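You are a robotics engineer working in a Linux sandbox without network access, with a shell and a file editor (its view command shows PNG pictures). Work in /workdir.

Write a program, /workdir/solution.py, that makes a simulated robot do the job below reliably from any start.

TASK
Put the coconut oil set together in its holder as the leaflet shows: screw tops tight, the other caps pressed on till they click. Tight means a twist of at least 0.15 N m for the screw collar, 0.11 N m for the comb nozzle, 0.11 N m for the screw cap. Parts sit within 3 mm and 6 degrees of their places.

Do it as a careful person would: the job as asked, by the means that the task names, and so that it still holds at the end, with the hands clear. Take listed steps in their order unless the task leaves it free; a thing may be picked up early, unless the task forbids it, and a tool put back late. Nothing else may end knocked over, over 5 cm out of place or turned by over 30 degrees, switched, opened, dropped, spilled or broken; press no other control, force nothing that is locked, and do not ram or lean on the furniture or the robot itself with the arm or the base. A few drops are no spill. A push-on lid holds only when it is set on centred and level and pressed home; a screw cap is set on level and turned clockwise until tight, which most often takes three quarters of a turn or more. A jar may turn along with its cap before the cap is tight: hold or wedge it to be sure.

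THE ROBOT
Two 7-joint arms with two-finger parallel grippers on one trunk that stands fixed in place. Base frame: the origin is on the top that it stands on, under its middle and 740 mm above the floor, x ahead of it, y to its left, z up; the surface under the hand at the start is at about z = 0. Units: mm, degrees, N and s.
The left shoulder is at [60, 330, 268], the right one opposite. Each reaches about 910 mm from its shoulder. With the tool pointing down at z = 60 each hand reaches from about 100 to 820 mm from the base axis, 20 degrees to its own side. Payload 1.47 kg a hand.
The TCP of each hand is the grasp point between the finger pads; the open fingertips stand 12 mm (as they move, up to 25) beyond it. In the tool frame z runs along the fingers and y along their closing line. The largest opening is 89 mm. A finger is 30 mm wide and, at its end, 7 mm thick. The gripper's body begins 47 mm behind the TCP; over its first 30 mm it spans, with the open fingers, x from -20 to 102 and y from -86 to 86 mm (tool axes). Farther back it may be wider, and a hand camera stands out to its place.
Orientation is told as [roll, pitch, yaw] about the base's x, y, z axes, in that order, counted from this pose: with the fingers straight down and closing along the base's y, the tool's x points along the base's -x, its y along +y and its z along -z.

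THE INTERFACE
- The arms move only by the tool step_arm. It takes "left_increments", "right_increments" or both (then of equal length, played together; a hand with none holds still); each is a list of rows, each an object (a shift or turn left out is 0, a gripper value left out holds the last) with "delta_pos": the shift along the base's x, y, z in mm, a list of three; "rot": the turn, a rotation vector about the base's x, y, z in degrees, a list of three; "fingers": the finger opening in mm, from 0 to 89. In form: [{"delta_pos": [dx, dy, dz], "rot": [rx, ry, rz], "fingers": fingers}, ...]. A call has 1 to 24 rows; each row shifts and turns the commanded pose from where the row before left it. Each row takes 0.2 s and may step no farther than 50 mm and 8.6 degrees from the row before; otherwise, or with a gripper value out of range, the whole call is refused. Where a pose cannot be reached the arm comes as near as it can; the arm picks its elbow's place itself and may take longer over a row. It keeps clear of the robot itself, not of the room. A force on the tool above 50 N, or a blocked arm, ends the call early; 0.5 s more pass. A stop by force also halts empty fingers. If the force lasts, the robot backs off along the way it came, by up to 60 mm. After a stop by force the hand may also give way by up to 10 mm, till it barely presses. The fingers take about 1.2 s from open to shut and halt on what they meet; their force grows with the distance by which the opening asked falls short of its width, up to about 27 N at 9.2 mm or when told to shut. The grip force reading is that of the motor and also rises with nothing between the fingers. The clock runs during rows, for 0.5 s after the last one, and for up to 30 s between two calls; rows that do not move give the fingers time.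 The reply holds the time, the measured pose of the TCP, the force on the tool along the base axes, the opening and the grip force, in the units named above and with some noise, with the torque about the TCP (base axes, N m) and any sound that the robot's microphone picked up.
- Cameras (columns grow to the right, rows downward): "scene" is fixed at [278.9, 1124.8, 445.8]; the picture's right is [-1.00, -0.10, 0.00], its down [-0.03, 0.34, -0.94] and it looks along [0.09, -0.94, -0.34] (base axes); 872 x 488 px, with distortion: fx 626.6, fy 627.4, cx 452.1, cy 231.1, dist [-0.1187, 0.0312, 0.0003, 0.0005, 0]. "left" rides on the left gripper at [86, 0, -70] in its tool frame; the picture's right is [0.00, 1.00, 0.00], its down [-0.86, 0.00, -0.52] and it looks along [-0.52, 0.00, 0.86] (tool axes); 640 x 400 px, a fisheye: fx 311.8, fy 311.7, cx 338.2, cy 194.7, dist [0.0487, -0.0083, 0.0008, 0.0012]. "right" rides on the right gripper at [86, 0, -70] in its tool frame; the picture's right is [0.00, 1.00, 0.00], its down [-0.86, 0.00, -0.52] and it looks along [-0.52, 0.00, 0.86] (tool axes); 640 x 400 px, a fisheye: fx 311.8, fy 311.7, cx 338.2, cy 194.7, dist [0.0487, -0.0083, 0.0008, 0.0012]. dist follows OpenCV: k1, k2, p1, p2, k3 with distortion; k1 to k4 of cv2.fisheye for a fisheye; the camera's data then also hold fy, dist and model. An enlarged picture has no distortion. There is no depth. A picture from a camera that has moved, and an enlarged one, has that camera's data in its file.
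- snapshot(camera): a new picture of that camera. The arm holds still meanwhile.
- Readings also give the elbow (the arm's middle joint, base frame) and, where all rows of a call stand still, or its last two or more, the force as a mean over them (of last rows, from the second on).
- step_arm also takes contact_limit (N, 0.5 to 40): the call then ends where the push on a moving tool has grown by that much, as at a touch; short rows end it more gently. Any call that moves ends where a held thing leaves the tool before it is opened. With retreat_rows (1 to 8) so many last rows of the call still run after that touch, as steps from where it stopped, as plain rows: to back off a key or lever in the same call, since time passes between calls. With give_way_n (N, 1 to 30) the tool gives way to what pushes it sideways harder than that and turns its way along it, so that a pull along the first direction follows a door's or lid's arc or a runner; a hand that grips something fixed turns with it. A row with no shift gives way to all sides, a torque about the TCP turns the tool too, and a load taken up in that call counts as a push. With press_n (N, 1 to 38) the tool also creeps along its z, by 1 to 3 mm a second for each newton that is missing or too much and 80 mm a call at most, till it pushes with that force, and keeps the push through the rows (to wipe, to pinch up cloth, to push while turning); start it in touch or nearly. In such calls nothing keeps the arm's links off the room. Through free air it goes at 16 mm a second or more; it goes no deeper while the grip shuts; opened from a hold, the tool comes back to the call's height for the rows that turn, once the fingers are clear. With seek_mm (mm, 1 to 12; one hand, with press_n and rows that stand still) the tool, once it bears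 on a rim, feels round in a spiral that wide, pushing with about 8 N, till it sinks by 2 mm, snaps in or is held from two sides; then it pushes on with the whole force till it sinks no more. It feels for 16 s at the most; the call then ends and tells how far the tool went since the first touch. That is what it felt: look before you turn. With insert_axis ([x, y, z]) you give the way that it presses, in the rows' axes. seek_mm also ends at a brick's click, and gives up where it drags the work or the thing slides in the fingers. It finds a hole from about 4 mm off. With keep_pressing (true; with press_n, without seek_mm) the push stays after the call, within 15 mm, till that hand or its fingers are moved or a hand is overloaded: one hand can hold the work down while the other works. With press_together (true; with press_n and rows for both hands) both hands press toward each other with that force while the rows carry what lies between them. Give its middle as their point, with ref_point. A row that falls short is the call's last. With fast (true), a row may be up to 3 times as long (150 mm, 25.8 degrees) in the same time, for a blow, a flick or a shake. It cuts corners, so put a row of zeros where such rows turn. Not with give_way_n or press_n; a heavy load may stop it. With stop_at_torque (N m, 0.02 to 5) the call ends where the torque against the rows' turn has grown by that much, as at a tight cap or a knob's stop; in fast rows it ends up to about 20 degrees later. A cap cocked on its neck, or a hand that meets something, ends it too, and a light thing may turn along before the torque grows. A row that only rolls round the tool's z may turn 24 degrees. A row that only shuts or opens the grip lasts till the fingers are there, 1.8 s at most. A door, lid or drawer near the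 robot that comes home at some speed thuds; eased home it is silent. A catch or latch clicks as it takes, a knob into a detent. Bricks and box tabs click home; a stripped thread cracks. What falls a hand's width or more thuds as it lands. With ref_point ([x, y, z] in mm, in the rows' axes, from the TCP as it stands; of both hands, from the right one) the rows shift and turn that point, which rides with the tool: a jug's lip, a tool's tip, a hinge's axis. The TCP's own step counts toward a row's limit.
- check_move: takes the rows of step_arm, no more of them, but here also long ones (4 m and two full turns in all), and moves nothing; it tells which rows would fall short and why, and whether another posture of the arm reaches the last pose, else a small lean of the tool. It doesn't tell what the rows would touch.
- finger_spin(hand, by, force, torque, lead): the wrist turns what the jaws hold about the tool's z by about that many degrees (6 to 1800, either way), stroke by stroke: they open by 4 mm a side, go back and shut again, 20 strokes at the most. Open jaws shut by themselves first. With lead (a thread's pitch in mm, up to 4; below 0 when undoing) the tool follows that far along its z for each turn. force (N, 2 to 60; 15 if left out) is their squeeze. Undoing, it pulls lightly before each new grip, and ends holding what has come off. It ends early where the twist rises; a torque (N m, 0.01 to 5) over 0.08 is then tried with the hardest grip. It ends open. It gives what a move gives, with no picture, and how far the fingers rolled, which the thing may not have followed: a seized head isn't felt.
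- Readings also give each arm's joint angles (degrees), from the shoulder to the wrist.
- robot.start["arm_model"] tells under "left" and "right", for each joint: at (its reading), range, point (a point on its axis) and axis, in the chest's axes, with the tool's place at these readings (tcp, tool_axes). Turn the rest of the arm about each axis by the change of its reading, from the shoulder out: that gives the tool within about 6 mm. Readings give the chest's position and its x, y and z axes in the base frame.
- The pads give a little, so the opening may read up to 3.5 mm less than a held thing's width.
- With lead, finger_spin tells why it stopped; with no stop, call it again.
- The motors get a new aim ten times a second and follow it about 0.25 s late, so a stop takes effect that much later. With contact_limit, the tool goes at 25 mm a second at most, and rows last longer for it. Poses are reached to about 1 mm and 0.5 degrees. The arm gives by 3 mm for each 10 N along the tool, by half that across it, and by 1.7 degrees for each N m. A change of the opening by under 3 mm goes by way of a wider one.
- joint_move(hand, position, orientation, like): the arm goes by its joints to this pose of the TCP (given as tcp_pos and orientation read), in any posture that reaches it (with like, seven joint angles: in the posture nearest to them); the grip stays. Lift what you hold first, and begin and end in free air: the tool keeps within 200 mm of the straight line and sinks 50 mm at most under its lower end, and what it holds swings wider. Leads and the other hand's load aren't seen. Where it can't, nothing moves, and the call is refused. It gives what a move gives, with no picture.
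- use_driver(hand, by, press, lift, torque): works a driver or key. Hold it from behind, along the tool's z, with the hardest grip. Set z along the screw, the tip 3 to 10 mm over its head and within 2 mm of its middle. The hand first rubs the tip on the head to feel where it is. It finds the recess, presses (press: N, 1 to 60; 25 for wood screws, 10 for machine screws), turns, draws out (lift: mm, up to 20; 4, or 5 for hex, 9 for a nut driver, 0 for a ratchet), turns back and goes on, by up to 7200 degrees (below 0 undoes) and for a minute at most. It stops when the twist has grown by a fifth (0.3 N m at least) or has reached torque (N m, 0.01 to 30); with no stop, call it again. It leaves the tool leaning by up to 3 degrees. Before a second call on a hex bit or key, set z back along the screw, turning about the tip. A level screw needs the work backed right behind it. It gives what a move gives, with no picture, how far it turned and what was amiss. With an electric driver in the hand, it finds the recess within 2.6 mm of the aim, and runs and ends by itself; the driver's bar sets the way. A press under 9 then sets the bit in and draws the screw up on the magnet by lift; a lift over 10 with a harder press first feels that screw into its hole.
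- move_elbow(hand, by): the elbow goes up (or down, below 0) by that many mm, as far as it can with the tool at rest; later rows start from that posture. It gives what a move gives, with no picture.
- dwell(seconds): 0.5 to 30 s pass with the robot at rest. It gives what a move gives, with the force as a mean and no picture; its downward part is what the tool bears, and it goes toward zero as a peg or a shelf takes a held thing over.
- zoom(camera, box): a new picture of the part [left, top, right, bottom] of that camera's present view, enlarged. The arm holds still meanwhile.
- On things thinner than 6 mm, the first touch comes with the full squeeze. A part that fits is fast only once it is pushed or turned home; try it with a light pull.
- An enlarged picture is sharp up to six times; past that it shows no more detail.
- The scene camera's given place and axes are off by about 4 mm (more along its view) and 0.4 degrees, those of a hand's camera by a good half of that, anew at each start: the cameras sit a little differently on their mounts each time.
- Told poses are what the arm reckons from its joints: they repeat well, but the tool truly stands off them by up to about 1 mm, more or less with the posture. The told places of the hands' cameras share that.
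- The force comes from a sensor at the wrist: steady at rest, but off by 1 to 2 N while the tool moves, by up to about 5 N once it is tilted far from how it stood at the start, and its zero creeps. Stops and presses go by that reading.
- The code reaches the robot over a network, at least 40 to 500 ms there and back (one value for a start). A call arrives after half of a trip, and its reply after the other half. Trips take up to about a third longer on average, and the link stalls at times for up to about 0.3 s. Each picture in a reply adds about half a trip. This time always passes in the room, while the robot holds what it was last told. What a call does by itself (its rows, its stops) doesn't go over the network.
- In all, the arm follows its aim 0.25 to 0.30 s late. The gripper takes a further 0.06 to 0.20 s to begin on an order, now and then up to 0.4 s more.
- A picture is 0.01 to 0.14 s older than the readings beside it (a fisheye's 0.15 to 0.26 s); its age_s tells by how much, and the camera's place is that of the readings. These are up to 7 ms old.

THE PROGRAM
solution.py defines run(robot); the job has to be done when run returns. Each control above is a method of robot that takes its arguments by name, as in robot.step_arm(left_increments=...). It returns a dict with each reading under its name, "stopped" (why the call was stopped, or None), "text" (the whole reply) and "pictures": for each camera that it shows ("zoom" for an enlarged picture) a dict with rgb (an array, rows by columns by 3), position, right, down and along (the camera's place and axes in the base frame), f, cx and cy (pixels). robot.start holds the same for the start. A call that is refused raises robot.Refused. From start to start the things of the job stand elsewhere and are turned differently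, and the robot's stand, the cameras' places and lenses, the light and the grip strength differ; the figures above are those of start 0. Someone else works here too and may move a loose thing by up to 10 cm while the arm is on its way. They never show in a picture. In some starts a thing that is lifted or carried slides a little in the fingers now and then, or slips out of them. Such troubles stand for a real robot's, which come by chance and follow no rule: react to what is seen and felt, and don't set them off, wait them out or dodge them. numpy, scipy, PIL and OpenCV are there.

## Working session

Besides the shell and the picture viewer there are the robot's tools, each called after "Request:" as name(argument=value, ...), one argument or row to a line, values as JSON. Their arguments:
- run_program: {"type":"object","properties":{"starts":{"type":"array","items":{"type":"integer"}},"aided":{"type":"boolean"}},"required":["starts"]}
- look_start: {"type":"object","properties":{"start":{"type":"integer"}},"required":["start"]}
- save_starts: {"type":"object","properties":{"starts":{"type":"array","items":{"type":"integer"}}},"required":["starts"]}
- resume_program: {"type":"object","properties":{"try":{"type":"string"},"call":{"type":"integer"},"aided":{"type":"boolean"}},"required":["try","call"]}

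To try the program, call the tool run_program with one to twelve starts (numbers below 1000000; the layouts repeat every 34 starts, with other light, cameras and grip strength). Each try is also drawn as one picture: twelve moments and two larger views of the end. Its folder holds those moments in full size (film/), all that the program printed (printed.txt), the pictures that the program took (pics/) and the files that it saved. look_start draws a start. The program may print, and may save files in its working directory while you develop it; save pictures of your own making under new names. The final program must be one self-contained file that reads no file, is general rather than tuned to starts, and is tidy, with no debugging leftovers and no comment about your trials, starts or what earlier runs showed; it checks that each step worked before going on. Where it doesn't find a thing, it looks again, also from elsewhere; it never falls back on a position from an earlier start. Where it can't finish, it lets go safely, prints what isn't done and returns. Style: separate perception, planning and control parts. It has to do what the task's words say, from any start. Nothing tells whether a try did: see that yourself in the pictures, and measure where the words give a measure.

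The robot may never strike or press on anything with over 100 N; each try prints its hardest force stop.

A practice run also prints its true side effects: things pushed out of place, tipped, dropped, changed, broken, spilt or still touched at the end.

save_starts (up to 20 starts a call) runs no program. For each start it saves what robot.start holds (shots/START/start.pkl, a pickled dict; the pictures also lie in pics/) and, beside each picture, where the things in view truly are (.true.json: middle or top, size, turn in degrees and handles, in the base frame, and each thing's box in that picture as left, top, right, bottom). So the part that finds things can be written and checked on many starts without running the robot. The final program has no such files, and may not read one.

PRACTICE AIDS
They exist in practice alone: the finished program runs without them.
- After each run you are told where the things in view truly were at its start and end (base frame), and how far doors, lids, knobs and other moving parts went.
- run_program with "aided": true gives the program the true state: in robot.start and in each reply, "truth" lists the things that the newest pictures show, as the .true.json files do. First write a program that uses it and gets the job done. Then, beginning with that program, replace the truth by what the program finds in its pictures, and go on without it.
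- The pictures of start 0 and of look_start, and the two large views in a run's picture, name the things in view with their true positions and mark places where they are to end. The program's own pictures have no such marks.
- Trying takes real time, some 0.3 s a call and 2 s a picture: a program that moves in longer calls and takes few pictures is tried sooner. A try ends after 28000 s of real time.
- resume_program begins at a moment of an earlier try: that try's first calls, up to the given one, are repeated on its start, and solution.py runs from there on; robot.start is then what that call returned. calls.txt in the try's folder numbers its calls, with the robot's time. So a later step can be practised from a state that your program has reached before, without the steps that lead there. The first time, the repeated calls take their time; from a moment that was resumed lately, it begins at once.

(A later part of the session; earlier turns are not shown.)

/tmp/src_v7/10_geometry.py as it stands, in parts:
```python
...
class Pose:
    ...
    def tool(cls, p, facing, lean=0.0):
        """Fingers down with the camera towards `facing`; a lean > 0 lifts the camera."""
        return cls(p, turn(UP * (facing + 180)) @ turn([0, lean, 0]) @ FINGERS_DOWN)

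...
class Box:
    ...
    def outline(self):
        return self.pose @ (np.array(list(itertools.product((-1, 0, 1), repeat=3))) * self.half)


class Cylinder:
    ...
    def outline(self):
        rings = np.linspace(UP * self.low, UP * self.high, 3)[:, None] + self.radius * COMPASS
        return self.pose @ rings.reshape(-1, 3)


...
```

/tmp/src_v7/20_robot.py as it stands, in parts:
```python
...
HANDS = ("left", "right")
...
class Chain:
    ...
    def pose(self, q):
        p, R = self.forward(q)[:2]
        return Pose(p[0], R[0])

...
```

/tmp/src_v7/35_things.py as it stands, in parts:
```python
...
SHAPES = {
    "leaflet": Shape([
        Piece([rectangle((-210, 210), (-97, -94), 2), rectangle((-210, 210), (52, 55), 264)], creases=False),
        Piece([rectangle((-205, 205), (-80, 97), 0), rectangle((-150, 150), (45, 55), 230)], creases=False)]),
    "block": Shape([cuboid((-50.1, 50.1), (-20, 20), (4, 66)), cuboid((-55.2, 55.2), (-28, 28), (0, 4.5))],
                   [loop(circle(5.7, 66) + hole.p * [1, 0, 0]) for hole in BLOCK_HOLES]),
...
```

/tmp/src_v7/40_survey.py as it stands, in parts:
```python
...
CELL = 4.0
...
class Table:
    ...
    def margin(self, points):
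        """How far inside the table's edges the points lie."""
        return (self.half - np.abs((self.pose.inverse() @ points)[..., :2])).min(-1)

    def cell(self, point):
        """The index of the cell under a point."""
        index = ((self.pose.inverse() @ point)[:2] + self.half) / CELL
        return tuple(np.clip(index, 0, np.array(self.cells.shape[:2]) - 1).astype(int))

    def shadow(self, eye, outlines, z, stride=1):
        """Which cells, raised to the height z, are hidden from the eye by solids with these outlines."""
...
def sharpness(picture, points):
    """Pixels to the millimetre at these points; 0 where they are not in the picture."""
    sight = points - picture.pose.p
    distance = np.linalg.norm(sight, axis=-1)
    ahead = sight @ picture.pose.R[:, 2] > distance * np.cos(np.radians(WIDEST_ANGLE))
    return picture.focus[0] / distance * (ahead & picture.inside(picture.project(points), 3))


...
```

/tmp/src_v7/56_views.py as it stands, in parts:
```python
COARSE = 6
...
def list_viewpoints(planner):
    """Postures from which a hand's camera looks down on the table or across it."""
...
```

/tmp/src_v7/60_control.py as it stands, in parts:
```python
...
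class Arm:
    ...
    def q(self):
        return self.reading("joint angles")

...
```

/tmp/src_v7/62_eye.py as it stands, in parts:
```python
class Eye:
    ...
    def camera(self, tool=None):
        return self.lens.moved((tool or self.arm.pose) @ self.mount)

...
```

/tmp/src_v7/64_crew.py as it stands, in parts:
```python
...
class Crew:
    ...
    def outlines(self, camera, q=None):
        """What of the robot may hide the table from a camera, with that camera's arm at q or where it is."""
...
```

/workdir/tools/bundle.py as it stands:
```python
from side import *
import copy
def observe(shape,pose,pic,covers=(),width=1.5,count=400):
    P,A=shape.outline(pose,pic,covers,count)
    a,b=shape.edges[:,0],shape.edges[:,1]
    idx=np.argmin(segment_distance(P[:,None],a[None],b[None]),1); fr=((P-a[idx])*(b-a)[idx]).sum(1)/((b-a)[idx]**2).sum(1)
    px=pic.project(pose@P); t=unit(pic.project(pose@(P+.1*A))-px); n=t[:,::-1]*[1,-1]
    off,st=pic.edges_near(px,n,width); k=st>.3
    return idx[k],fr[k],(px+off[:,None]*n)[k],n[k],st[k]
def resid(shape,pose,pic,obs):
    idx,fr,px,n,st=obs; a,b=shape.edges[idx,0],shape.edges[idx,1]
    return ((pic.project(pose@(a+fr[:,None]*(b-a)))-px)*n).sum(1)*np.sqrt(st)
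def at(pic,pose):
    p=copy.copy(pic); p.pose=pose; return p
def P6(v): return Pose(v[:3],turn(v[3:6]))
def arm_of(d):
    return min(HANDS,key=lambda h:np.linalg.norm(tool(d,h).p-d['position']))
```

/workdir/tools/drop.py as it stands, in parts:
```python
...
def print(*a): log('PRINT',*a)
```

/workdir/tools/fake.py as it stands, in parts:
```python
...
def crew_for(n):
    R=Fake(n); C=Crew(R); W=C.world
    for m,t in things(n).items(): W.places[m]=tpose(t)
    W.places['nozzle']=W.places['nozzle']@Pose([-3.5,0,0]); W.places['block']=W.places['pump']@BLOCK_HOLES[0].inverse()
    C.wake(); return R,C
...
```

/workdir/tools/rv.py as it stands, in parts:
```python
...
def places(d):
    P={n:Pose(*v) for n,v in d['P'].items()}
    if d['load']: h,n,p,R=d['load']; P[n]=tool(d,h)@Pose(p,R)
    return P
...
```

```bash
cd /workdir; grep -v "fit cap" runs/053_start253/log.txt | cut -c1-170 | grep -n "joint\|PRINT\|cand cap\|bears cap\|FOUND" | head -70; cat tools/chk1.py; cat tools/rv.py
```

```text
33:   cand cap 1.03(3) 0.83(361) 0.77(208) 0.77(765)
34:13 17s joint r _hop<joints<_reach p[ 259.  -215.2  438. ] o[   0.    -0.1 -150. ] F[-0.4  0.2  0.1] Mz -0.01 w 50.0 dq 1
35:14 20s joint l _hop<joints<joints p[459.1 408.2 298.1] o[  -1.4   -1.7 -114.9] F[ 0.   0.  -0.1] Mz 0.00 w 50.0 dq 1
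36:15 22s joint l _hop<joints<joints p[323.   15.7 249.8] o[  0.1  -5.2 129.7] F[-0.3  0.2  0.1] Mz 0.00 w 50.0 dq 2
66:   cand cap 1.03(3) 0.77(208) 0.76(410) 0.76(414)
67:27 33s joint l _hop<joints<_reach p[166.1 -65.9 249.5] o[ 0.1 -5.1 15.1] F[0.1 0.1 0. ] Mz 0.00 w 50.0 dq 5
79:   cand cap 1.03(3) 0.76(410) 0.76(414) 0.75(314)
80:33 39s joint l _hop<joints<joints p[367.8 193.8 258.5] o[ -0.7  -0.3 155.6] F[ 0.   0.3 -0.1] Mz 0.00 w 50.0 dq 0
81:34 41s joint l _hop<joints<joints p[304.8 444.5 250.2] o[  0.   -5.1 -65. ] F[ 0.4 -0.3  0.1] Mz -0.01 w 50.0 dq 1
86:   cand cap 1.06(3) 0.73(410) 0.71(314) 0.69(316)
87:37 45s joint l _hop<joints<joints p[ 71.  599.8 249.7] o[  0.1  -3.6 -47.6] F[ 0.3  0.  -0.1] Mz -0.01 w 50.0 dq 2
88:38 47s joint l _hop<joints<joints p[-174.3  464.5  250.2] o[  0.3  -5.  -29.8] F[ 0.1 -0.1  0. ] Mz 0.00 w 50.0 dq 4
90:   cand cap 0.90(3) 0.71(316) 0.70(316) 0.68(643)
91:40 51s joint r _hop<joints<_reach p[ 259.2 -215.   438. ] o[   0.    -0.2 -149.9] F[-0.3 -0.1 -0.1] Mz -0.01 w 50.0 dq 1
92:41 52s joint l _hop<joints<_reach p[-87.8 506.5 437.8] o[ -0.1   0.4 -49.9] F[ 0.2  0.1 -0.3] Mz -0.01 w 50.0 dq 3
93:PRINT the right arm finds no way
94:42 58s joint r _hop<joints<_reach p[ 304.4 -215.8  249.8] o[  0.   -5.1 -65.1] F[-0.5  0.7 -0.3] Mz -0.01 w 50.0 dq 1
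96:   cand cap 0.90(3) 0.68(643) 0.66(265) 0.66(668)
97:44 61s joint l _hop<joints<joints p[283.  654.5 418.1] o[ -8.7   7.  -81. ] F[-0.7  0.4 -0.3] Mz 0.00 w 50.0 dq 1
98:45 64s joint l _hop<joints<joints p[516.9 459.5 381.8] o[ -7.8  16.2 -98.1] F[-0.2  0.4 -0.3] Mz -0.01 w 50.0 dq 6
99:46 66s joint l _hop<joints<joints p[558.9  98.9 330.1] o[   0.    25.1 -114.8] F[-0.1  0.4 -0.1] Mz -0.02 w 50.0 dq 1
101:   cand cap 0.90(3) 0.69(265) 0.58(79) 0.56(368)
102:48 70s joint l _hop<joints<joints p[528.2 440.9 333.8] o[ -14.5   13.1 -124.9] F[-0.2  0.4 -0.3] Mz -0.01 w 50.0 dq 5
103:49 72s joint l _hop<joints<joints p[317.4 648.6 322.2] o[ -13.8   -0.8 -130.6] F[-0.3  0.3 -0.1] Mz 0.00 w 50.0 dq 0
104:50 75s joint l _hop<joints<joints p[-94.7 551.2 249.7] o[  -0.1   -4.8 -144.9] F[ 0.4  0.1 -0.3] Mz 0.00 w 50.0 dq 4
106:   cand cap 0.95(2) 0.69(271) 0.60(368) 0.59(79)
107:52 82s joint l _hop<joints<_reach p[-95.5 551.6 330.2] o[ 0.2 25.1 35.1] F[ 0.3  0.1 -0.5] Mz -0.02 w 50.0 dq 1
109:   cand cap 0.99(2) 0.59(79) 0.57(368) 0.53(369)
110:54 85s joint r _hop<joints<_reach p[ 414.7 -124.8  378.5] o[   0.2   -0.1 -150.1] F[-0.4  0.2 -0.1] Mz -0.01 w 50.0 dq 2
111:55 88s joint l _hop<joints<joints p[340.4 494.3 293.6] o[ -10.7    6.3 -100.1] F[ 0.2  0.1 -0.1] Mz 0.01 w 50.0 dq 0
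112:56 91s joint l _hop<joints<joints p[254.8  -4.7 258. ] o[  0.1  -3.4 130.3] F[ 0.2  0.2 -0.4] Mz -0.01 w 50.0 dq 2
113:57 92s joint l _hop<joints<_reach p[166.7 -65.9 249.9] o[  0.   -5.2 105.2] F[ 0.1  0.1 -0.5] Mz 0.00 w 50.0 dq 8
115:   cand cap 0.99(2) 0.57(368) 0.53(369) 0.52(401)
116:59 96s joint l _hop<joints<_reach p[371.  152.2 294.1] o[ -0.2  -5.2 129. ] F[ 0.3  0.  -0.4] Mz 0.00 w 50.0 dq 0
117:60 100s joint l _hop<joints<joints p[216.1 600.5 277.3] o[  -0.2   -4.4 -175.3] F[ 0.2  0.1 -0.2] Mz -0.01 w 50.0 dq 0
118:61 102s joint l _hop<joints<joints p[-173.5  464.3  249.7] o[  -0.1   -4.9 -119.7] F[ 0.3  0.4 -0.5] Mz 0.00 w 50.0 dq 5
119:FOUND {'leaflet': array([464., -92.,   0.]), 'brown': array([406., 316.,   0.]), 'white': array([513., 277.,   0.]), 'nozzle': array([403., 214.,   0.]), 'holder': array(
123:   cand cap 1.07(3) 0.75(399) 0.75(369) 0.74(425)
125:   bears cap identify<_examine<search False sup 0.57/37 col 1.00 tilt 0 at[ 275.  -215.8    0. ] true[ 366.  -239.8    0. ]
126:66 107s joint l _hop<joints<joints p[ 79.8 737.6 291.8] o[  -0.7   -4.1 -136.9] F[ 0.2  0.2 -0.4] Mz 0.00 w 50.0 dq 3
127:67 110s joint l _hop<joints<joints p[558.1 563.3 249.8] o[   0.1   -5.1 -154.9] F[ 0.3  0.3 -0.4] Mz 0.00 w 50.0 dq 0
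129:   cand cap 1.02(3) 0.82(679) 0.76(626) 0.74(425)
131:   bears cap identify<_examine<search False sup 0.85/95 col 0.75 tilt 0 at[523.2 277.4   0. ] true[614.2 253.4   0. ]
133:   bears cap identify<_examine<search False sup 0.10/234 col 0.32 tilt 0 at[531.8 120.3   0. ] true[622.8  96.3   0. ]
134:71 115s joint l _hop<joints<_reach p[470.6 330.3 329.6] o[  0.   24.9 -89.9] F[-0.2  0.4 -0.4] Mz -0.01 w 50.0 dq 3
136:   cand cap 0.99(3) 0.74(425) 0.71(365) 0.69(393)
137:73 117s joint r _hop<joints<_reach p[ 414.6 -125.   378.4] o[   0.2   -0.1 -150.1] F[-0.2 -0.4 -0.1] Mz -0.01 w 50.0 dq 2
138:74 120s joint l _hop<joints<_reach p[383.2 253.5 176. ] o[   0.     8.8 -116.1] F[ 0.   0.4 -0.6] Mz 0.00 w 50.0 dq 2
139:75 123s joint l _hop<joints<_reach p[ 252.7 -118.6  197.9] o[ -0.1   0.4 113.8] F[ 0.2  0.3 -0.1] Mz 0.00 w 50.0 dq 6
140:76 124s joint l _hop<joints<_reach p[ 202.7 -201.3  250.3] o[ -0.1  -4.8 105.1] F[ 0.1  0.4 -0.2] Mz 0.00 w 50.0 dq 2
142:   cand cap 1.00(3) 0.69(393) 0.69(368) 0.66(537)
143:78 126s joint r _hop<joints<_reach p[ 414.5 -125.2  378.4] o[   0.2   -0.1 -150.1] F[-0.2  0.2  0.4] Mz 0.00 w 50.0 dq 2
144:79 130s joint l _hop<joints<_reach p[173.5 -82.7 206. ] o[  0.   -4.7 101. ] F[ 0.2  0.4 -0.4] Mz 0.00 w 50.0 dq 4
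145:80 132s joint l _hop<joints<joints p[429.6 207.7 226.2] o[ -0.5  -5.  158.3] F[ 0.2  0.5 -0.3] Mz 0.01 w 50.0 dq 1
146:81 134s joint l _hop<joints<joints p[335.4 544.3 240.5] o[  -0.3   -5.  -144.4] F[ 0.2  0.5 -0.3] Mz -0.01 w 50.0 dq 1
147:82 136s joint l _hop<joints<joints p[ 37.5 637.6 248.3] o[  0.  -5. -87.] F[ 0.4  0.1 -0.4] Mz -0.02 w 50.0 dq 3
148:83 138s joint l _hop<joints<joints p[-173.7  465.1  250.4] o[ -0.1  -4.9 -30. ] F[ 0.5  0.3 -0.2] Mz -0.01 w 50.0 dq 4
150:   cand cap 1.03(2) 0.69(388) 0.66(537) 0.66(368)
151:85 141s joint l _hop<joints<_reach p[-173.5  465.4  250.1] o[   0.    -5.  -120.2] F[ 0.8  0.3 -0.2] Mz -0.02 w 50.0 dq 5
153:   cand cap 1.06(2) 0.73(393) 0.66(537) 0.65(517)
154:87 145s joint l _hop<joints<joints p[255.3 689.4 299. ] o[ -10.4    7.3 -163.1] F[ 0.3  0.4 -0.3] Mz 0.00 w 50.0 dq 2
155:88 148s joint l _hop<joints<joints p[515.7 480.  317.3] o[ -8.2  16.8 175.2] F[ 0.5  0.5 -0.1] Mz -0.02 w 50.0 dq 1
156:89 150s joint l _hop<joints<joints p[558.4  98.9 330.7] o[  0.1  25.  155.3] F[ 0.6  0.4 -0.3] Mz -0.05 w 50.0 dq 2
158:   cand cap 1.06(2) 0.73(393) 0.66(537) 0.65(517)
159:91 152s joint r _hop<joints<_reach p[ 414.6 -125.   378.4] o[   0.2   -0.1 -150.1] F[-0.5  0.2  0.2] Mz -0.01 w 50.0 dq 2
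160:92 156s joint l _hop<joints<_reach p[375.9  41.2 221.2] o[-0.2 24.9 94.4] F[ 0.7  0.1 -0.2] Mz -0.05 w 50.0 dq 1
161:93 158s joint l _hop<joints<_reach p[ 192.4 -141.7  283.9] o[ 0.1 25.  74. ] F[ 0.7  0.1 -0.2] Mz -0.05 w 50.0 dq 0
162:94 161s joint l _hop<joints<_reach p[ 202.4 -200.9  329.9] o[ -0.2  25.2 104.7] F[ 1.   0.3 -0.1] Mz -0.08 w 50.0 dq 3
164:   cand cap 1.06(2) 0.73(393) 0.62(357) 0.56(631)
165:96 162s joint r _hop<joints<_reach p[ 414.6 -125.   378.4] o[   0.2   -0.1 -150.1] F[-0.5  0.1  0.4] Mz -0.01 w 50.0 dq 2
from bundle import *
import json
from PIL import Image
def startpic(run,c):
    d=json.load(open(f'runs/{run}/pics/000_{c}.json')); d['rgb']=np.array(Image.open(f'runs/{run}/pics/000_{c}.png')); return d
NAMES={'marble bottle holder':'holder','brown square bottle':'brown','white square bottle':'white','blue square bottle':'blue','pump':'pump','screw collar':'collar','pump button':'button','pump hood':'hood','comb nozzle':'nozzle','tip cap':'tip','roller ball insert':'roller','screw cap':'cap','leaflet':'leaflet'}
def calib(s,h):
    st=start(s); T=Pose.from_reading(st[h+'_tcp_pos'],st[h+'_orientation']); pic=Picture(st['pictures'][h]); pic=at(pic,T.inverse()@pic.pose); w=st[h+'_opening']
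    f=Fitter(finger_shape(w),[(pic,[(knuckle_shape(w),Pose())])]).find(Pose(),[5,5,5,0,0,0],1,[3,3,3,.25,.25,.25])
    return f
def things(s): return {NAMES[k]:v for k,v in truth(s).items()}
def tpose(t): return Pose.upright([*t['centre'][:2],t['foot_top_z'][0]],t['yaw'])
if __name__=='__main__':
    M=pickle.load(open('tools/mounts2.pkl','rb'))
    for s,h in((0,'left'),(9,'left'),(12,'right'),(20,'right')):
        f=calib(s,h); st=start(s); T=Pose.from_reading(st[h+'_tcp_pos'],st[h+'_orientation']); m=T.inverse()@Picture(st['pictures'][h]).pose
        e=f.pose.inverse()@m@(m@P6(M[s])).inverse(); print(s,round(f.support,2),f.count,e@[0,0,30],e@[0,0,100],turn_vector(e.R))
    ims=[];labs=[]
    for run,s in(('010_start1',1),('012_start9',9),('013_start3',3)):
        D=load(run); E=calib(s,'left').pose.inverse(); TT=things(s)
        for tag,d in D.items():
            n,k=(tag.split()+[''])[:2]
            if k not in('hover','inhand'): continue
            T=tool(d); pic=Picture(d); pic=at(pic,T@E@T.inverse()@pic.pose); w=d['state']['left_opening']; cov=[(finger_shape(w),T),(knuckle_shape(w),T)]
            P=tpose(TT[n]) if n in TT else Pose([T.p[0],T.p[1],0])
            if k=='inhand': P=Pose([T.p[0],T.p[1],P.p[2]+130],P.R)
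            t0=time.time()
            f=Fitter(SHAPES[n],[(pic,cov)],T.R).find(P,[4,4 if k=='hover' else 1,0 if k=='hover' else 2,0,0,0],.7,[4,4,2,0,0,2*(n in POCKETS)])
            print(tag,(f.pose.p-P.p)@T.R,round(f.support,2),f.count,round(time.time()-t0,2)); ims.append(draw(pic,[(SHAPES[n],f.pose)],cov,count=200)); labs.append(tag)
    cv2.imwrite('view/m1.png',montage(ims[:12],4,.75,labs[:12])); cv2.imwrite('view/m2.png',montage(ims[12:],4,.75,labs[12:]))
def lab(d):
    h=arm_of(d); T=tool(d,h); pic=Picture(d,T@Pose(*d['mount'])); w=d['state'][h+'_opening']
    return T,pic,[(finger_shape(w),T),(knuckle_shape(w),T)],{n:Pose(*v) for n,v in d['P'].items()}
"""rv.py RUN pic[:name,name] ... -> view/a.png ; names are drawn at the believed place, NAME! at the true one"""
from side import *
import os
def pics(run):
    f=open(glob.glob(f'/workdir/runs/{run}*/data.pkl')[0] if '_' not in run else f'/workdir/runs/{run}/data.pkl','rb'); out=[None]
    while True:
        try: out.append(pickle.load(f))
        except Exception: return out
def tp(d,n):
    t=d['T'][n]; P=Pose.upright([*t['centre'][:2],t['foot_top_z'][0]],t['yaw']); return P@Pose([-3.5,0,0]) if n=='nozzle' else P
def closeup(d):
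    d['rgb']=cv2.imdecode(d['png'],1); h=d['cam']
    if h=='scene': return CloseUp(Picture(d),None,Pose(),50)
    if h+'_opening' not in d['state']: return CloseUp(Picture(d),d['tints'][h],Picture(d).pose@Pose(*d['mounts'][h]).inverse(),50)
    T=tool(d,h); return CloseUp(Picture(d,T@Pose(*d['mounts'][h])),d['tints'][h],T,d['state'][h+'_opening'])
def places(d):
    P={n:Pose(*v) for n,v in d['P'].items()}
    if d['load']: h,n,p,R=d['load']; P[n]=tool(d,h)@Pose(p,R)
    return P
if __name__=='__main__':
    ims=[];labs=[]; scale=float(os.environ.get('S',.6))
    for a in sys.argv[1:]:
        if '_' in a: D=pics(a); continue
        k,names=(a.split(':')+[''])[:2]; d=D[int(k)]; v=closeup(d); P=places(d)
        ims.append(draw(v.picture,[(SHAPES[n.strip('!')],tp(d,n[:-1]) if n[-1]=='!' else P[n]) for n in names.split(',') if n],v.hand,count=150)); labs.append(a)
    cv2.imwrite('/workdir/view/a.png',montage(ims,min(len(ims),int(os.environ.get('C',3))),scale,labs))
```

View /workdir/runs/053_start253/pics/000_scene.png

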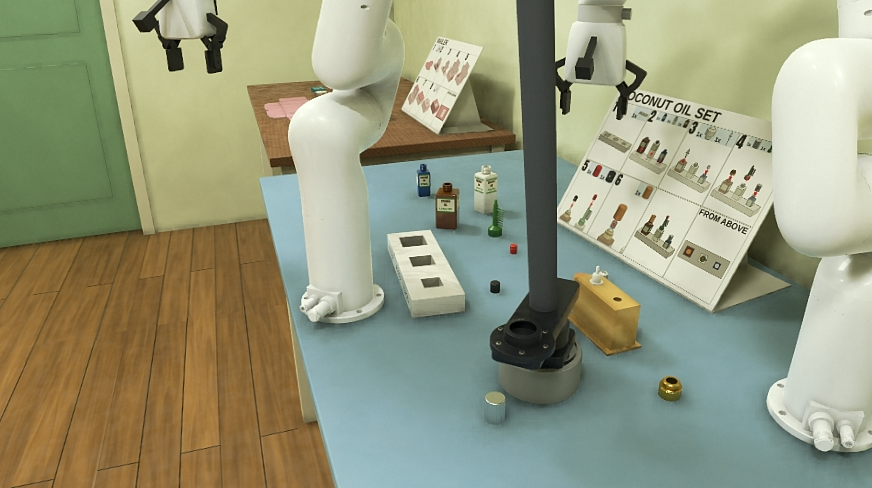

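```bash
cd /workdir; cat > tools/vp15.py <<'EOF'
from fake import *
n=int(sys.argv[1]); name=sys.argv[2]
R,C=crew_for(n); W=C.world; pose=W.places.pop(name); spot=pose.p; print(spot, CELL)
for h in HANDS: print(h, C.arms[h].pose.p)
t=time.time(); V=list_viewpoints(C.planner); print(len(V), time.time()-t)
corners=pose@SHAPES[name].corners; probes=corners[::max(1,len(corners)//40)]
table=W.table; print('margin',table.margin(spot), table.pose.p, table.pose.yaw, table.half)
for i,v in enumerate(V):
    cam=C.eyes[v.hand].camera(v.tool); eye=cam.pose.p
    s=np.percentile(sharpness(cam,probes),25)
    if s<0.45: continue
    sh=table.shadow(eye,C.outlines(v.hand,v.q),spot[2]+8)
    d=ndimage.distance_transform_cdt(~sh,'taxicab')[table.cell(spot)]
    shc=table.shadow(eye,C.outlines(v.hand,v.q),8,COARSE); c=tuple(np.round(np.array(table.cell(spot))/COARSE).astype(int))
    sh2=table.shadow(eye,[s.outline() for s in C.stand],spot[2]+8); d2=ndimage.distance_transform_cdt(~sh2,'taxicab')[table.cell(spot)]
    if d2>0: print(i,v.hand,v.tool.p.round(),round(v.tool.yaw),round(v.tool.lean),'eye',eye.round(),'sharp %.2f'%s,'free',d,'stand',d2,'coarse',shc[c],ndimage.binary_dilation(shc)[c],'q1 %.0f'%v.q[0])
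EOF
cd tools; cd ..; PYTHONPATH=tools python3 tools/vp15.py 15 cap; grep -n "def outline" -A14 src/10_geometry.py src/2*.py src/5*.py | head -90; grep -n "def hidden_by" -A22 src/*.py
```

```text
src/10_geometry.py:104:    def outline(self):
src/10_geometry.py-105-        return self.pose @ (np.array(list(itertools.product((-1, 0, 1), repeat=3))) * self.half)
src/10_geometry.py-106-
src/10_geometry.py-107-
src/10_geometry.py-108-class Cylinder:
src/10_geometry.py-109-    """A cylinder round its pose's z, between two heights."""
src/10_geometry.py-110-
src/10_geometry.py-111-    def __init__(self, pose, radius, low, high, pad=0.0):
src/10_geometry.py-112-        self.pose, self.radius, self.low, self.high, self.pad = pose, radius, low, high, pad
src/10_geometry.py-113-
src/10_geometry.py-114-    def distance(self, points):
src/10_geometry.py-115-        local = (points - self.pose.p) @ self.pose.R
src/10_geometry.py-116-        out = np.hypot(local[..., 0], local[..., 1]) - self.radius
src/10_geometry.py-117-        over = np.maximum(self.low - local[..., 2], local[..., 2] - self.high)
src/10_geometry.py-118-        return np.hypot(np.maximum(out, 0), np.maximum(over, 0)) + np.minimum(np.maximum(out, over), 0) - self.pad
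--
src/10_geometry.py:120:    def outline(self):
src/10_geometry.py-121-        rings = np.linspace(UP * self.low, UP * self.high, 3)[:, None] + self.radius * COMPASS
src/10_geometry.py-122-        return self.pose @ rings.reshape(-1, 3)
src/10_geometry.py-123-
src/10_geometry.py-124-
src/10_geometry.py-125-class Capsule:
src/10_geometry.py-126-    def __init__(self, a, b, radius, pad=0.0):
src/10_geometry.py-127-        self.a, self.b, self.radius, self.pad = np.array(a, float), np.array(b, float), radius, pad
src/10_geometry.py-128-
src/10_geometry.py-129-    def distance(self, points):
src/10_geometry.py-130-        return segment_distance(points, self.a, self.b) - self.radius - self.pad
src/10_geometry.py-131-
src/10_geometry.py:132:    def outline(self):
src/10_geometry.py-133-        ball = unit([v for v in itertools.product((-1, 0, 1), repeat=3) if any(v)]) * self.radius
src/10_geometry.py-134-        return (np.linspace(self.a, self.b, 5)[:, None] + ball).reshape(-1, 3)
src/10_geometry.py-135-
src/10_geometry.py-136-
src/10_geometry.py-137-class Hull:
src/10_geometry.py-138-    """The convex hull of some corners."""
src/10_geometry.py-139-
src/10_geometry.py-140-    def __init__(self, corners, pad=0.0):
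src/10_geometry.py-141-        self.corners, self.pad = np.array(corners, float), pad
src/10_geometry.py-142-        self.faces = np.unique(ConvexHull(self.corners).equations.round(6), axis=0)
src/10_geometry.py-143-
src/10_geometry.py-144-    def distance(self, points):
src/10_geometry.py-145-        return (points @ self.faces[:, :3].T + self.faces[:, 3]).max(-1) - self.pad
src/10_geometry.py-146-
src/10_geometry.py:147:    def outline(self):
src/10_geometry.py-148-        return np.linspace(self.corners[:, None], self.corners, 5).reshape(-1, 3)
src/10_geometry.py-149-
src/10_geometry.py-150-
src/10_geometry.py-151-class Wall:
src/10_geometry.py-152-    """All that lies beyond a plane."""
src/10_geometry.py-153-
src/10_geometry.py-154-    def __init__(self, normal, offset):
src/10_geometry.py-155-        self.normal, self.offset = normal, offset
src/10_geometry.py-156-
src/10_geometry.py-157-    def distance(self, points):
src/10_geometry.py-158-        return self.offset - points @ self.normal
src/10_geometry.py-159-
src/10_geometry.py-160-
src/10_geometry.py-161-def segment_distance(points, a, b):
src/34_shapes.py:121:def hidden_by(covers, points, eye, grown=0.0):
src/34_shapes.py-122-    """Which points any of the covers, each a (shape, pose), hides from the eye."""
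src/34_shapes.py-123-    return np.any([shape.hides(pose, points, eye, grown) for shape, pose in covers], 0)
src/34_shapes.py-124-
src/34_shapes.py-125-
src/34_shapes.py-126-def loop(corners, normal=UP):
src/34_shapes.py-127-    return np.vstack([corners, corners[:1]]), np.array(normal, float)Traceback (most recent call last):
  File "/workdir/tools/vp15.py", line 1, in <module>
    from fake import *
  File "/workdir/tools/fake.py", line 1, in <module>
    from chk1 import *
  File "/workdir/tools/chk1.py", line 1, in <module>
    from bundle import *
  File "/workdir/tools/bundle.py", line 1, in <module>
    from side import *
  File "/workdir/tools/side.py", line 2, in <module>
    from dev import *
  File "/workdir/tools/dev.py", line 3, in <module>
    from montage import montage
  File "/workdir/tools/montage.py", line 1, in <module>
    import sys, cv2, numpy as np
ModuleNotFoundError: No module named 'cv2'
```

```bash
cd /workdir; echo $PYTHONPATH; cat tools/both.sh; python3 tools/vp15.py 15 cap
```

```text
#!/bin/bash
# runs a tool on all layouts in two processes
export OMP_NUM_THREADS=1 OPENBLAS_NUM_THREADS=1
cd /workdir
python3 "$@" 0 1 2 3 5 6 7 8 9 10 11 12 13 14 15 16 > /tmp/f1.txt 2>&1 &
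python3 "$@" 17 18 19 20 21 22 23 24 25 26 27 28 29 30 31 32 33 > /tmp/f2.txt 2>&1
wait; cat /tmp/f1.txt /tmp/f2.txt
[-91.  24.   0.] 4.0
left [412.43 433.09 339.88]
right [386.38  59.39 340.17]
241 0.07016372680664062
margin 181.72644276494282 [344. 156.   0.] -45.00000000000001 [395.98 639.22]
0 left [-174.  465.  250.] 150 -5 eye [-252.  511.  312.] sharp 0.52 free 15 stand 15 coarse False False q1 -150
1 left [-95. 551. 250.] 125 -5 eye [-146.  626.  312.] sharp 0.46 free 3 stand 15 coarse True True q1 -125
6 left [330. 330. 250.] 0 -5 eye [421. 329. 312.] sharp 0.47 free 2 stand 2 coarse True True q1 -0
10 left [305. 216. 330.] -25 25 eye [348. 195. 429.] sharp 0.50 free 0 stand 2 coarse True True q1 25
16 left [-174.  465.  330.] 150 25 eye [-215.  490.  429.] sharp 0.49 free 0 stand 15 coarse True True q1 -150
53 left [-174.  465.  250.] 60 -5 eye [-127.  543.  312.] sharp 0.52 free 7 stand 15 coarse False False q1 -147
54 left [-95. 551. 250.] 35 -5 eye [-19. 603. 312.] sharp 0.47 free 14 stand 14 coarse False False q1 -122
63 left [305. 216. 250.] 65 -5 eye [344. 298. 312.] sharp 0.52 free 3 stand 3 coarse True True q1 22
64 left [330. 330. 250.] 90 -5 eye [331. 421. 312.] sharp 0.48 free 6 stand 6 coarse False True q1 -3
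65 left [305. 444. 250.] 115 -5 eye [267. 527. 312.] sharp 0.45 free 3 stand 3 coarse False True q1 -28
72 left [-295.  535.  250.] 60 -5 eye [-248.  613.  312.] sharp 0.46 free 15 stand 15 coarse False False q1 -148
105 left [ 203. -201.  250.] -75 -5 eye [ 225. -290.  312.] sharp 0.58 free 2 stand 2 coarse True True q1 75
147 left [-95. 551. 330.] 35 25 eye [-55. 578. 429.] sharp 0.45 free 0 stand 15 coarse True True q1 -141
152 left [330. 330. 330.] -90 25 eye [329. 282. 429.] sharp 0.49 free 4 stand 4 coarse True True q1 -16
157 left [305. 216. 330.] 65 25 eye [326. 259. 429.] sharp 0.49 free 0 stand 3 coarse True True q1 41
158 left [330. 330. 330.] 90 25 eye [331. 378. 429.] sharp 0.45 free 0 stand 6 coarse True True q1 16
163 left [-95. 551. 330.] -145 25 eye [-134.  524.  429.] sharp 0.48 free 15 stand 15 coarse False False q1 -109
172 left [-174.  465.  330.] 60 25 eye [-149.  506.  429.] sharp 0.49 free 0 stand 15 coarse True True q1 -166
185 right [-174. -465.  250.] -150 -5 eye [-253. -511.  312.] sharp 0.49 free 15 stand 15 coarse False False q1 -150
192 right [-174. -465.  330.] -150 25 eye [-216. -489.  430.] sharp 0.46 free 0 stand 13 coarse True True q1 -150
199 right [-174. -465.  250.] -60 -5 eye [-128. -545.  312.] sharp 0.48 free 9 stand 15 coarse False False q1 -147
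212 right [166.  66. 250.] 75 -5 eye [190. 155. 312.] sharp 0.73 free 3 stand 3 coarse True True q1 75
214 right [202. 201. 330.] 75 25 eye [215. 248. 430.] sharp 0.56 free 0 stand 6 coarse True True q1 75
215 right [202. 201. 250.] 75 -5 eye [226. 290. 312.] sharp 0.61 free 6 stand 6 coarse True True q1 75
217 right [202. 201. 330.] 165 25 eye [155. 214. 430.] sharp 0.61 free 4 stand 4 coarse True True q1 61
233 right [202. 201. 250.] -15 -5 eye [291. 177. 312.] sharp 0.61 free 1 stand 1 coarse True True q1 72
```

```bash
cd /workdir; cat src/42_closeups.py | sed -n 1,140p; grep -n "def tool" -A8 src/10_geometry.py; grep -n "def follow" -A40 src/50_planning.py; grep -n "def look" -A28 src/62_eye.py; grep -n "def camera" -A8 src/62_eye.py
```

```text
# ======================================================================================
# Perception: telling and measuring things in enlarged pictures
# ======================================================================================

LEAST_SUPPORT = 0.42
FAINT = 0.23
TRACKED = 0.33
SURE = 0.55
BEYOND_DOUBT = 95.0
LEAST_COLOUR = 0.2
LEAST_RIBS = 0.45
SHARP_RIM = 0.72
FEWEST_EDGES = 60
YAW_PERIODS = {"holder": 360, "block": 180, "brown": 90, "white": 90, "blue": 90, "blue with roller": 90}
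RESTING_TILTS = {"pump": (82,), "nozzle": (100, 96), "roller": (90, 131, 180)}
LEANING_TILTS = (35, 62, 115)


def is_upright(pose):
    return pose.tilt < 20


def is_inverted(pose):
    return pose.tilt > 160


def is_lying(pose):
    return not (is_upright(pose) or is_inverted(pose))


def agree(one, other):
    return np.linalg.norm(one.p - other.p) < 1.5


def is_raised(spot):
    """Whether a spot lies in or on another thing rather than on the table."""
    return spot[2] > 5


def resting_tilts(name):
    """The tilts, other than upright, at which a part comes to rest on level ground."""
    return RESTING_TILTS.get(name, (90, 180))


def attitudes(name, tilts):
    """A spread of attitudes with these tilts; the nozzle's comb points to one side."""
    return [turn(UP * yaw) @ turn([0, tilt, 0]) @ turn(UP * roll)
            for tilt in tilts for yaw in range(0, 360 if tilt < 180 else YAW_PERIODS.get(name, 1), 30)
            for roll in ((-104, 104) if name == "nozzle" else (0,))]


def resting(name, spot, attitude):
    """The pose of a part that rests in this attitude with its middle over a spot of the ground."""
    pose = Pose(spot - attitude @ SHAPES[name].middle, attitude)
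    return pose.shifted(UP * (spot[2] - lowest(name, pose)))


def lowest(name, pose):
    return (pose @ SHAPES[name].corners)[:, 2].min()


def likeliest(fits):
    return max(fits, key=lambda fit: fit.support * min(fit.count / 120, 1))


def overlaps(name, pose, things, depth=5.0):
    """Whether something in this pose would lie so deep within one of the things, each a (shape, pose)."""
    skin = pose @ SHAPES[name].skin[::7]
    return any(piece.solid(place, 0).distance(skin).min() < -depth for shape, place in things for piece in shape.pieces)


class CloseUp:
    """An enlarged picture from a hand's camera; shifts are reckoned in the level axes of that hand."""

    def __init__(self, picture, tint, tool, opening):
        self.picture, self.tint, self.tool = picture, tint, tool
        self.hand = hand_covers(tool, opening)
        self.axes = turn(UP * heading(np.cross(tool.R[:, 1], -UP)))

    def in_view(self, covers):
        """The hand, and those of the covers that may be in the picture."""
        spans = [self.picture.project(pose @ shape.corners[::3]) for shape, pose in covers]
        size = self.picture.width, self.picture.height
        return self.hand + [cover for cover, span in zip(covers, spans)
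                            if (span.max(0) > -30).all() and (span.min(0) - 30 < size).all()]

    def fitter(self, name, covers):
        return Fitter(SHAPES[name], [(self.picture, self.in_view(covers))], self.axes)

    def is_hidden(self, name, pose, covers):
        return len(SHAPES[name].outline(pose, self.picture, self.in_view(covers), 300)[0]) < FEWEST_EDGES + 20

    def tints_at(self, points):
        pixels = self.picture.project(points).astype(np.float32)[None]
        smooth = cv2.blur(self.picture.rgb, (3, 3))
        patch = cv2.remap(smooth, pixels, None, cv2.INTER_LINEAR, borderMode=cv2.BORDER_REPLICATE)
        return log_tints(patch[0]) - self.tint

    def colour_share(self, name, pose, covers):
        """How much of a thing's inside, as seen, has its colour."""
        rim = SHAPES[name].outline(pose, self.picture, self.in_view(covers), 120)[0]
        if not len(rim):
            return 0.0
        core = np.outer(np.clip(rim[:, 2], 3, SHAPES[name].height - 3), UP)
        return float(likeness(self.tints_at(pose @ (0.6 * rim + 0.4 * core)), TEMPLATES[name].colour).mean())

    def ribbed_share(self, pose, covers):
        """How much of the screw cap's side, as seen, has ribs that run along its axis."""
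        picture, eye = self.picture, self.picture.pose.p
        points = pose @ np.vstack([circle(11.7, z) for z in range(6, 25, 3)])
        outward = unit(np.cross(np.cross(pose.R[:, 2], points - pose.p), pose.R[:, 2]))
        points = points[((outward * unit(eye - points)).sum(1) > 0.25) & picture.inside(picture.project(points), 3)]
        points = points[~hidden_by(self.in_view(covers), points, eye)]
        if len(points) < 10:
            return 0.0
        pixels = picture.project(points)
        across = unit(picture.project(points + pose.R[:, 2]) - pixels)[:, ::-1] * [1, -1]
        scale = picture.focus[0] / np.linalg.norm(pose.p - eye)
        return float(picture.edges_near(pixels, across, 0.5 * scale)[1].mean())

    def bears_out(self, name, fit, covers):
        """Bottles are told by their size, the mirror-like cap by its ribs if it lies, and the rest by colour."""
        fewest = FEWEST_EDGES if is_raised(fit.pose.p) or is_lying(fit.pose) else 2 * FEWEST_EDGES
        if fit.support <= (LEAST_SUPPORT if name in PARTS else SURE) or fit.count <= fewest:
            return False
        if name == "cap":
            return not is_lying(fit.pose) or self.ribbed_share(fit.pose, covers) > LEAST_RIBS
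        return name in POCKETS or self.colour_share(name, fit.pose, covers) > LEAST_COLOUR

    def comb_turned(self, pose):
        """The nozzle's pose, turned about its axis to where its teeth are seen: against the ground, or as stripes."""
        picture, eye = self.picture, self.picture.pose.p
        stem = Shape(SHAPES["nozzle"].pieces[:3])
        teeth = np.array([(x, 0, z) for x in np.linspace(6.5, 22, 9) for z in np.linspace(26, 55, 16)])
        stripes = np.array([cv2.dilate(edges, np.ones((5, 5))) for edges in picture.directed_edges])

        def evidence(turned):
            points = turned @ teeth
53:    def tool(cls, p, facing, lean=0.0):
54-        """Fingers down with the camera towards `facing`; a lean > 0 lifts the camera."""
55-        return cls(p, turn(UP * (facing + 180)) @ turn([0, lean, 0]) @ FINGERS_DOWN)
56-
57-    @classmethod
58-    def from_reading(cls, position, orientation):
59-        return cls(position, Rotation.from_euler("xyz", orientation, degrees=True).as_matrix() @ FINGERS_DOWN)
60-
61-    def reading(self):
72:    def follow(self, tracks, swings=(0,), start=None):
73-        """Tries every track of tool poses, with the elbow swung in several ways or from one posture.
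74-
75-        Returns (score, gap, track's index, postures), best first, of those that can be followed.
76-        """
77-        p = np.array([[pose.p for pose in track] for track in tracks])
78-        R = np.array([[pose.R for pose in track] for track in tracks])
79-        room = self.hand_gap(p.reshape(-1, 3), R.reshape(-1, 3, 3)).reshape(len(tracks), -1).min(1)
80-        tries = [(i, swing) for i in np.flatnonzero(room > 0) for swing in swings]
81-        if not tries:
82-            return []
83-        index, swing = np.array(tries).T
84-        q = np.array([self.chain.seed(tracks[i][0], s) if start is None else start for i, s in tries])
85-        alive, gap, postures = np.arange(len(q)), np.full(len(q), np.inf), np.zeros((len(q), p.shape[1], 7))
86-        for k in range(p.shape[1]):
87-            postures[alive, k], reached = self.chain.solve(p[index[alive], k], R[index[alive], k], q[alive])
88-            alive = alive[reached & ((k == 0) | (np.abs(postures[alive, k] - q[alive]).max(1) < 50))]
89-            if not len(alive):
90-                return []
91-            q = postures[:, k]
92-            gap[alive] = np.minimum(gap[alive], self.gap(q[alive]))
93-            alive = alive[gap[alive] > 0]
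94-            if not len(alive):
95-                return []
96-        slack = np.minimum(postures - self.chain.low, self.chain.high - postures).min(1)
97-        strain = np.maximum(0, [15, 10, 15, 8, 15, 15, 45] - slack).sum(1)
98-        strain += np.maximum(0, 45 - postures[:, :, 3].min(1))
99-        strain += 0.5 * np.maximum(0, postures[:, :, 0].max(1) - INWARD_LIMIT)
100-        steps = np.linalg.norm(np.diff(p[index], axis=1), axis=2)
101-        degrees_per_mm = np.abs(np.diff(postures, axis=1)).max(2) / (steps + 1)
102-        strain += np.clip(120 * (degrees_per_mm.max(1, initial=0) - 0.3), 0, 60)
103-        score = np.minimum(gap, 25) - 0.4 * strain - 0.1 * np.abs(swing) - 0.01 * np.abs(postures[:, 0, 6])
104-        return sorted(((score[i], gap[i], index[i], postures[i]) for i in alive), key=lambda option: -option[0])
105-
106-
107-class Router:
108-    """Finds a way between two postures by growing a tree from each; `up` (tool frame) is to stay upright."""
109-
110-    def __init__(self, body, start, goal, up=None):
111-        self.body, self.chain, self.up = body, body.chain, up
112-        self.ends = np.array([start, goal], float)
20:    def look(self, points, margin=0.0):
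21-        """A close-up of these points and of so many mm round them."""
22-        points = np.vstack([points + margin * side for side in (*np.eye(3), *-np.eye(3))])
23-        data = self.link.call("zoom", camera=self.arm.name, box=self.camera().box_round(points))["pictures"]["zoom"]
24-        return CloseUp(Picture(data, self.arm.pose @ self.mount), self.tint, self.arm.pose, self.arm.opening)
25-
26-    def calibrate(self):
27-        """Needs empty fingers, half open and at rest."""
28-        view = self.look(self.arm.pose @ cuboid((-12, 20), (-44, 44), (-5, 30)).rings.reshape(-1, 3))
29-        (fingers, tool), knuckles = view.hand
30-        fitter = Fitter(fingers, [(view.picture, [knuckles])], tool.R)
31-        fit = fitter.find(tool, (6, 6, 6, 0, 0, 0), 0.8, (4, 4, 4, 0.15, 0.15, 0.15))
32-        if fit.support > LEAST_SUPPORT:
33-            self.mount, self.calibrated = fit.pose.inverse() @ tool @ self.mount, True
13:    def camera(self, tool=None):
14-        return self.lens.moved((tool or self.arm.pose) @ self.mount)
15-
16-    def glance(self):
17-        data = self.link.call("snapshot", camera=self.arm.name)["pictures"][self.arm.name]
18-        return Picture(data, self.arm.pose @ self.mount)
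19-
20-    def look(self, points, margin=0.0):
21-        """A close-up of these points and of so many mm round them."""
```

```bash
cd /workdir; cat src/80_job.py | sed -n 1,200p
```

```text
# ======================================================================================
# The job
# ======================================================================================

ATTEMPTS = 24
THINGS = ("holder", "block", "pump", "brown", "white", "blue", "nozzle", "hood", "collar", "tip", "button", "roller",
          "cap")


class Job:
    """Fits the parts one after the other, in the leaflet's order."""

    def __init__(self, robot):
        self.crew = Crew(robot)
        self.world, self.planner = self.crew.world, self.crew.planner
        self.scout, self.skills = Scout(self.crew), Skills(self.crew)

    def look_round(self):
        self.scout.find_leaflet(self.crew.first_views)
        self.crew.wake()
        self.scout.search(THINGS, self.crew.first_views)

    def put_on(self, name):
        """Gets one part home; tells how it sits."""
        self.planner.failures.clear()
        for _ in range(ATTEMPTS):
            try:
                outcome = self._advance(name)
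                if outcome:
                    return outcome
            except Trouble as trouble:
                print(f"{PARTS[name].title}: {trouble}")
                self.crew.check_load()
        raise DeadEnd(f"the {PARTS[name].title} does not get home")

    def _advance(self, name):
        """Takes a part one leg further; tells how it sits if it is then home, and returns None otherwise."""
        crew, planner = self.crew, self.planner
        self._find("holder")
        if not crew.load:
            for thing in (name, *self.world.lost):
                self._find(thing)
            if self.world.is_over_its_seat(name):
                return self.skills.fasten_again(name, self._needed(name, planner.regrip(name)))
            leg = self._needed(name, planner.next_leg(name))
            self.skills.take(leg.name, leg.pick)
            if leg.spot is not None:
                self.skills.set_down([leg.spot, *planner.free_spots(leg.pick.goal.p, leg.pick.hand)[:5]])
                return None
        move = crew.load.firm and crew.load.name == name and planner.fit(crew.load.hand, name, crew.load.grip)
        if move:
            return self.skills.fit(move)
        self._unload()
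        return None

    def _needed(self, name, plan):
        """Without a plan for a part, the next attempt starts afresh with a new look at it."""
        if not plan:
            self.planner.failures.clear()
            self.world.lose(name)
            raise Trouble("no arm can get at it")
        return plan

    def _find(self, name):
        """Looks for a thing whose place is not known: round where it was lost, and then everywhere."""
        places, last = self.world.places, self.world.lost.get(name)
        for again in (False, True, True):
            if name not in places:
                if again and name == "pump":
                    places.pop("block", None)
                missing = ["block"] * (name == "pump" and "block" not in places) + [name]
                self.scout.search(missing, near=None if again else last and last.p, fallen=again or bool(last))
        if name not in places:
            raise DeadEnd(f"the {PARTS[name].title if name in PARTS else name} is not to be found")

    def _unload(self):
        hand = self.crew.load.hand
        self.skills.set_down(self.planner.free_spots(self.crew.arms[hand].pose.p, hand)[:6])

    def finish(self):
        """Puts down what is still held, and takes the hands away."""
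        for way in (self._unload, self._unload, self.skills.let_go):
            with contextlib.suppress(Trouble):
                if self.crew.load:
                    way()
        for hand in HANDS:
            with contextlib.suppress(Trouble):
                self.crew.retire(hand)


def run(robot):
    job, to_do = None, list(PARTS)
    try:
        job = Job(robot)
        job.look_round()
        while to_do:
            print(f"{PARTS[to_do[0]].title}: {job.put_on(to_do[0])}")
            to_do.pop(0)
    except Exception as trouble:  # Whatever went wrong, the hands still have to let go and move away.
        print(f"Giving up: {trouble}")
    if job:
        job.finish()
    print("Not done: " + ", ".join(PARTS[name].title for name in to_do) if to_do else "The set is put together.")
```

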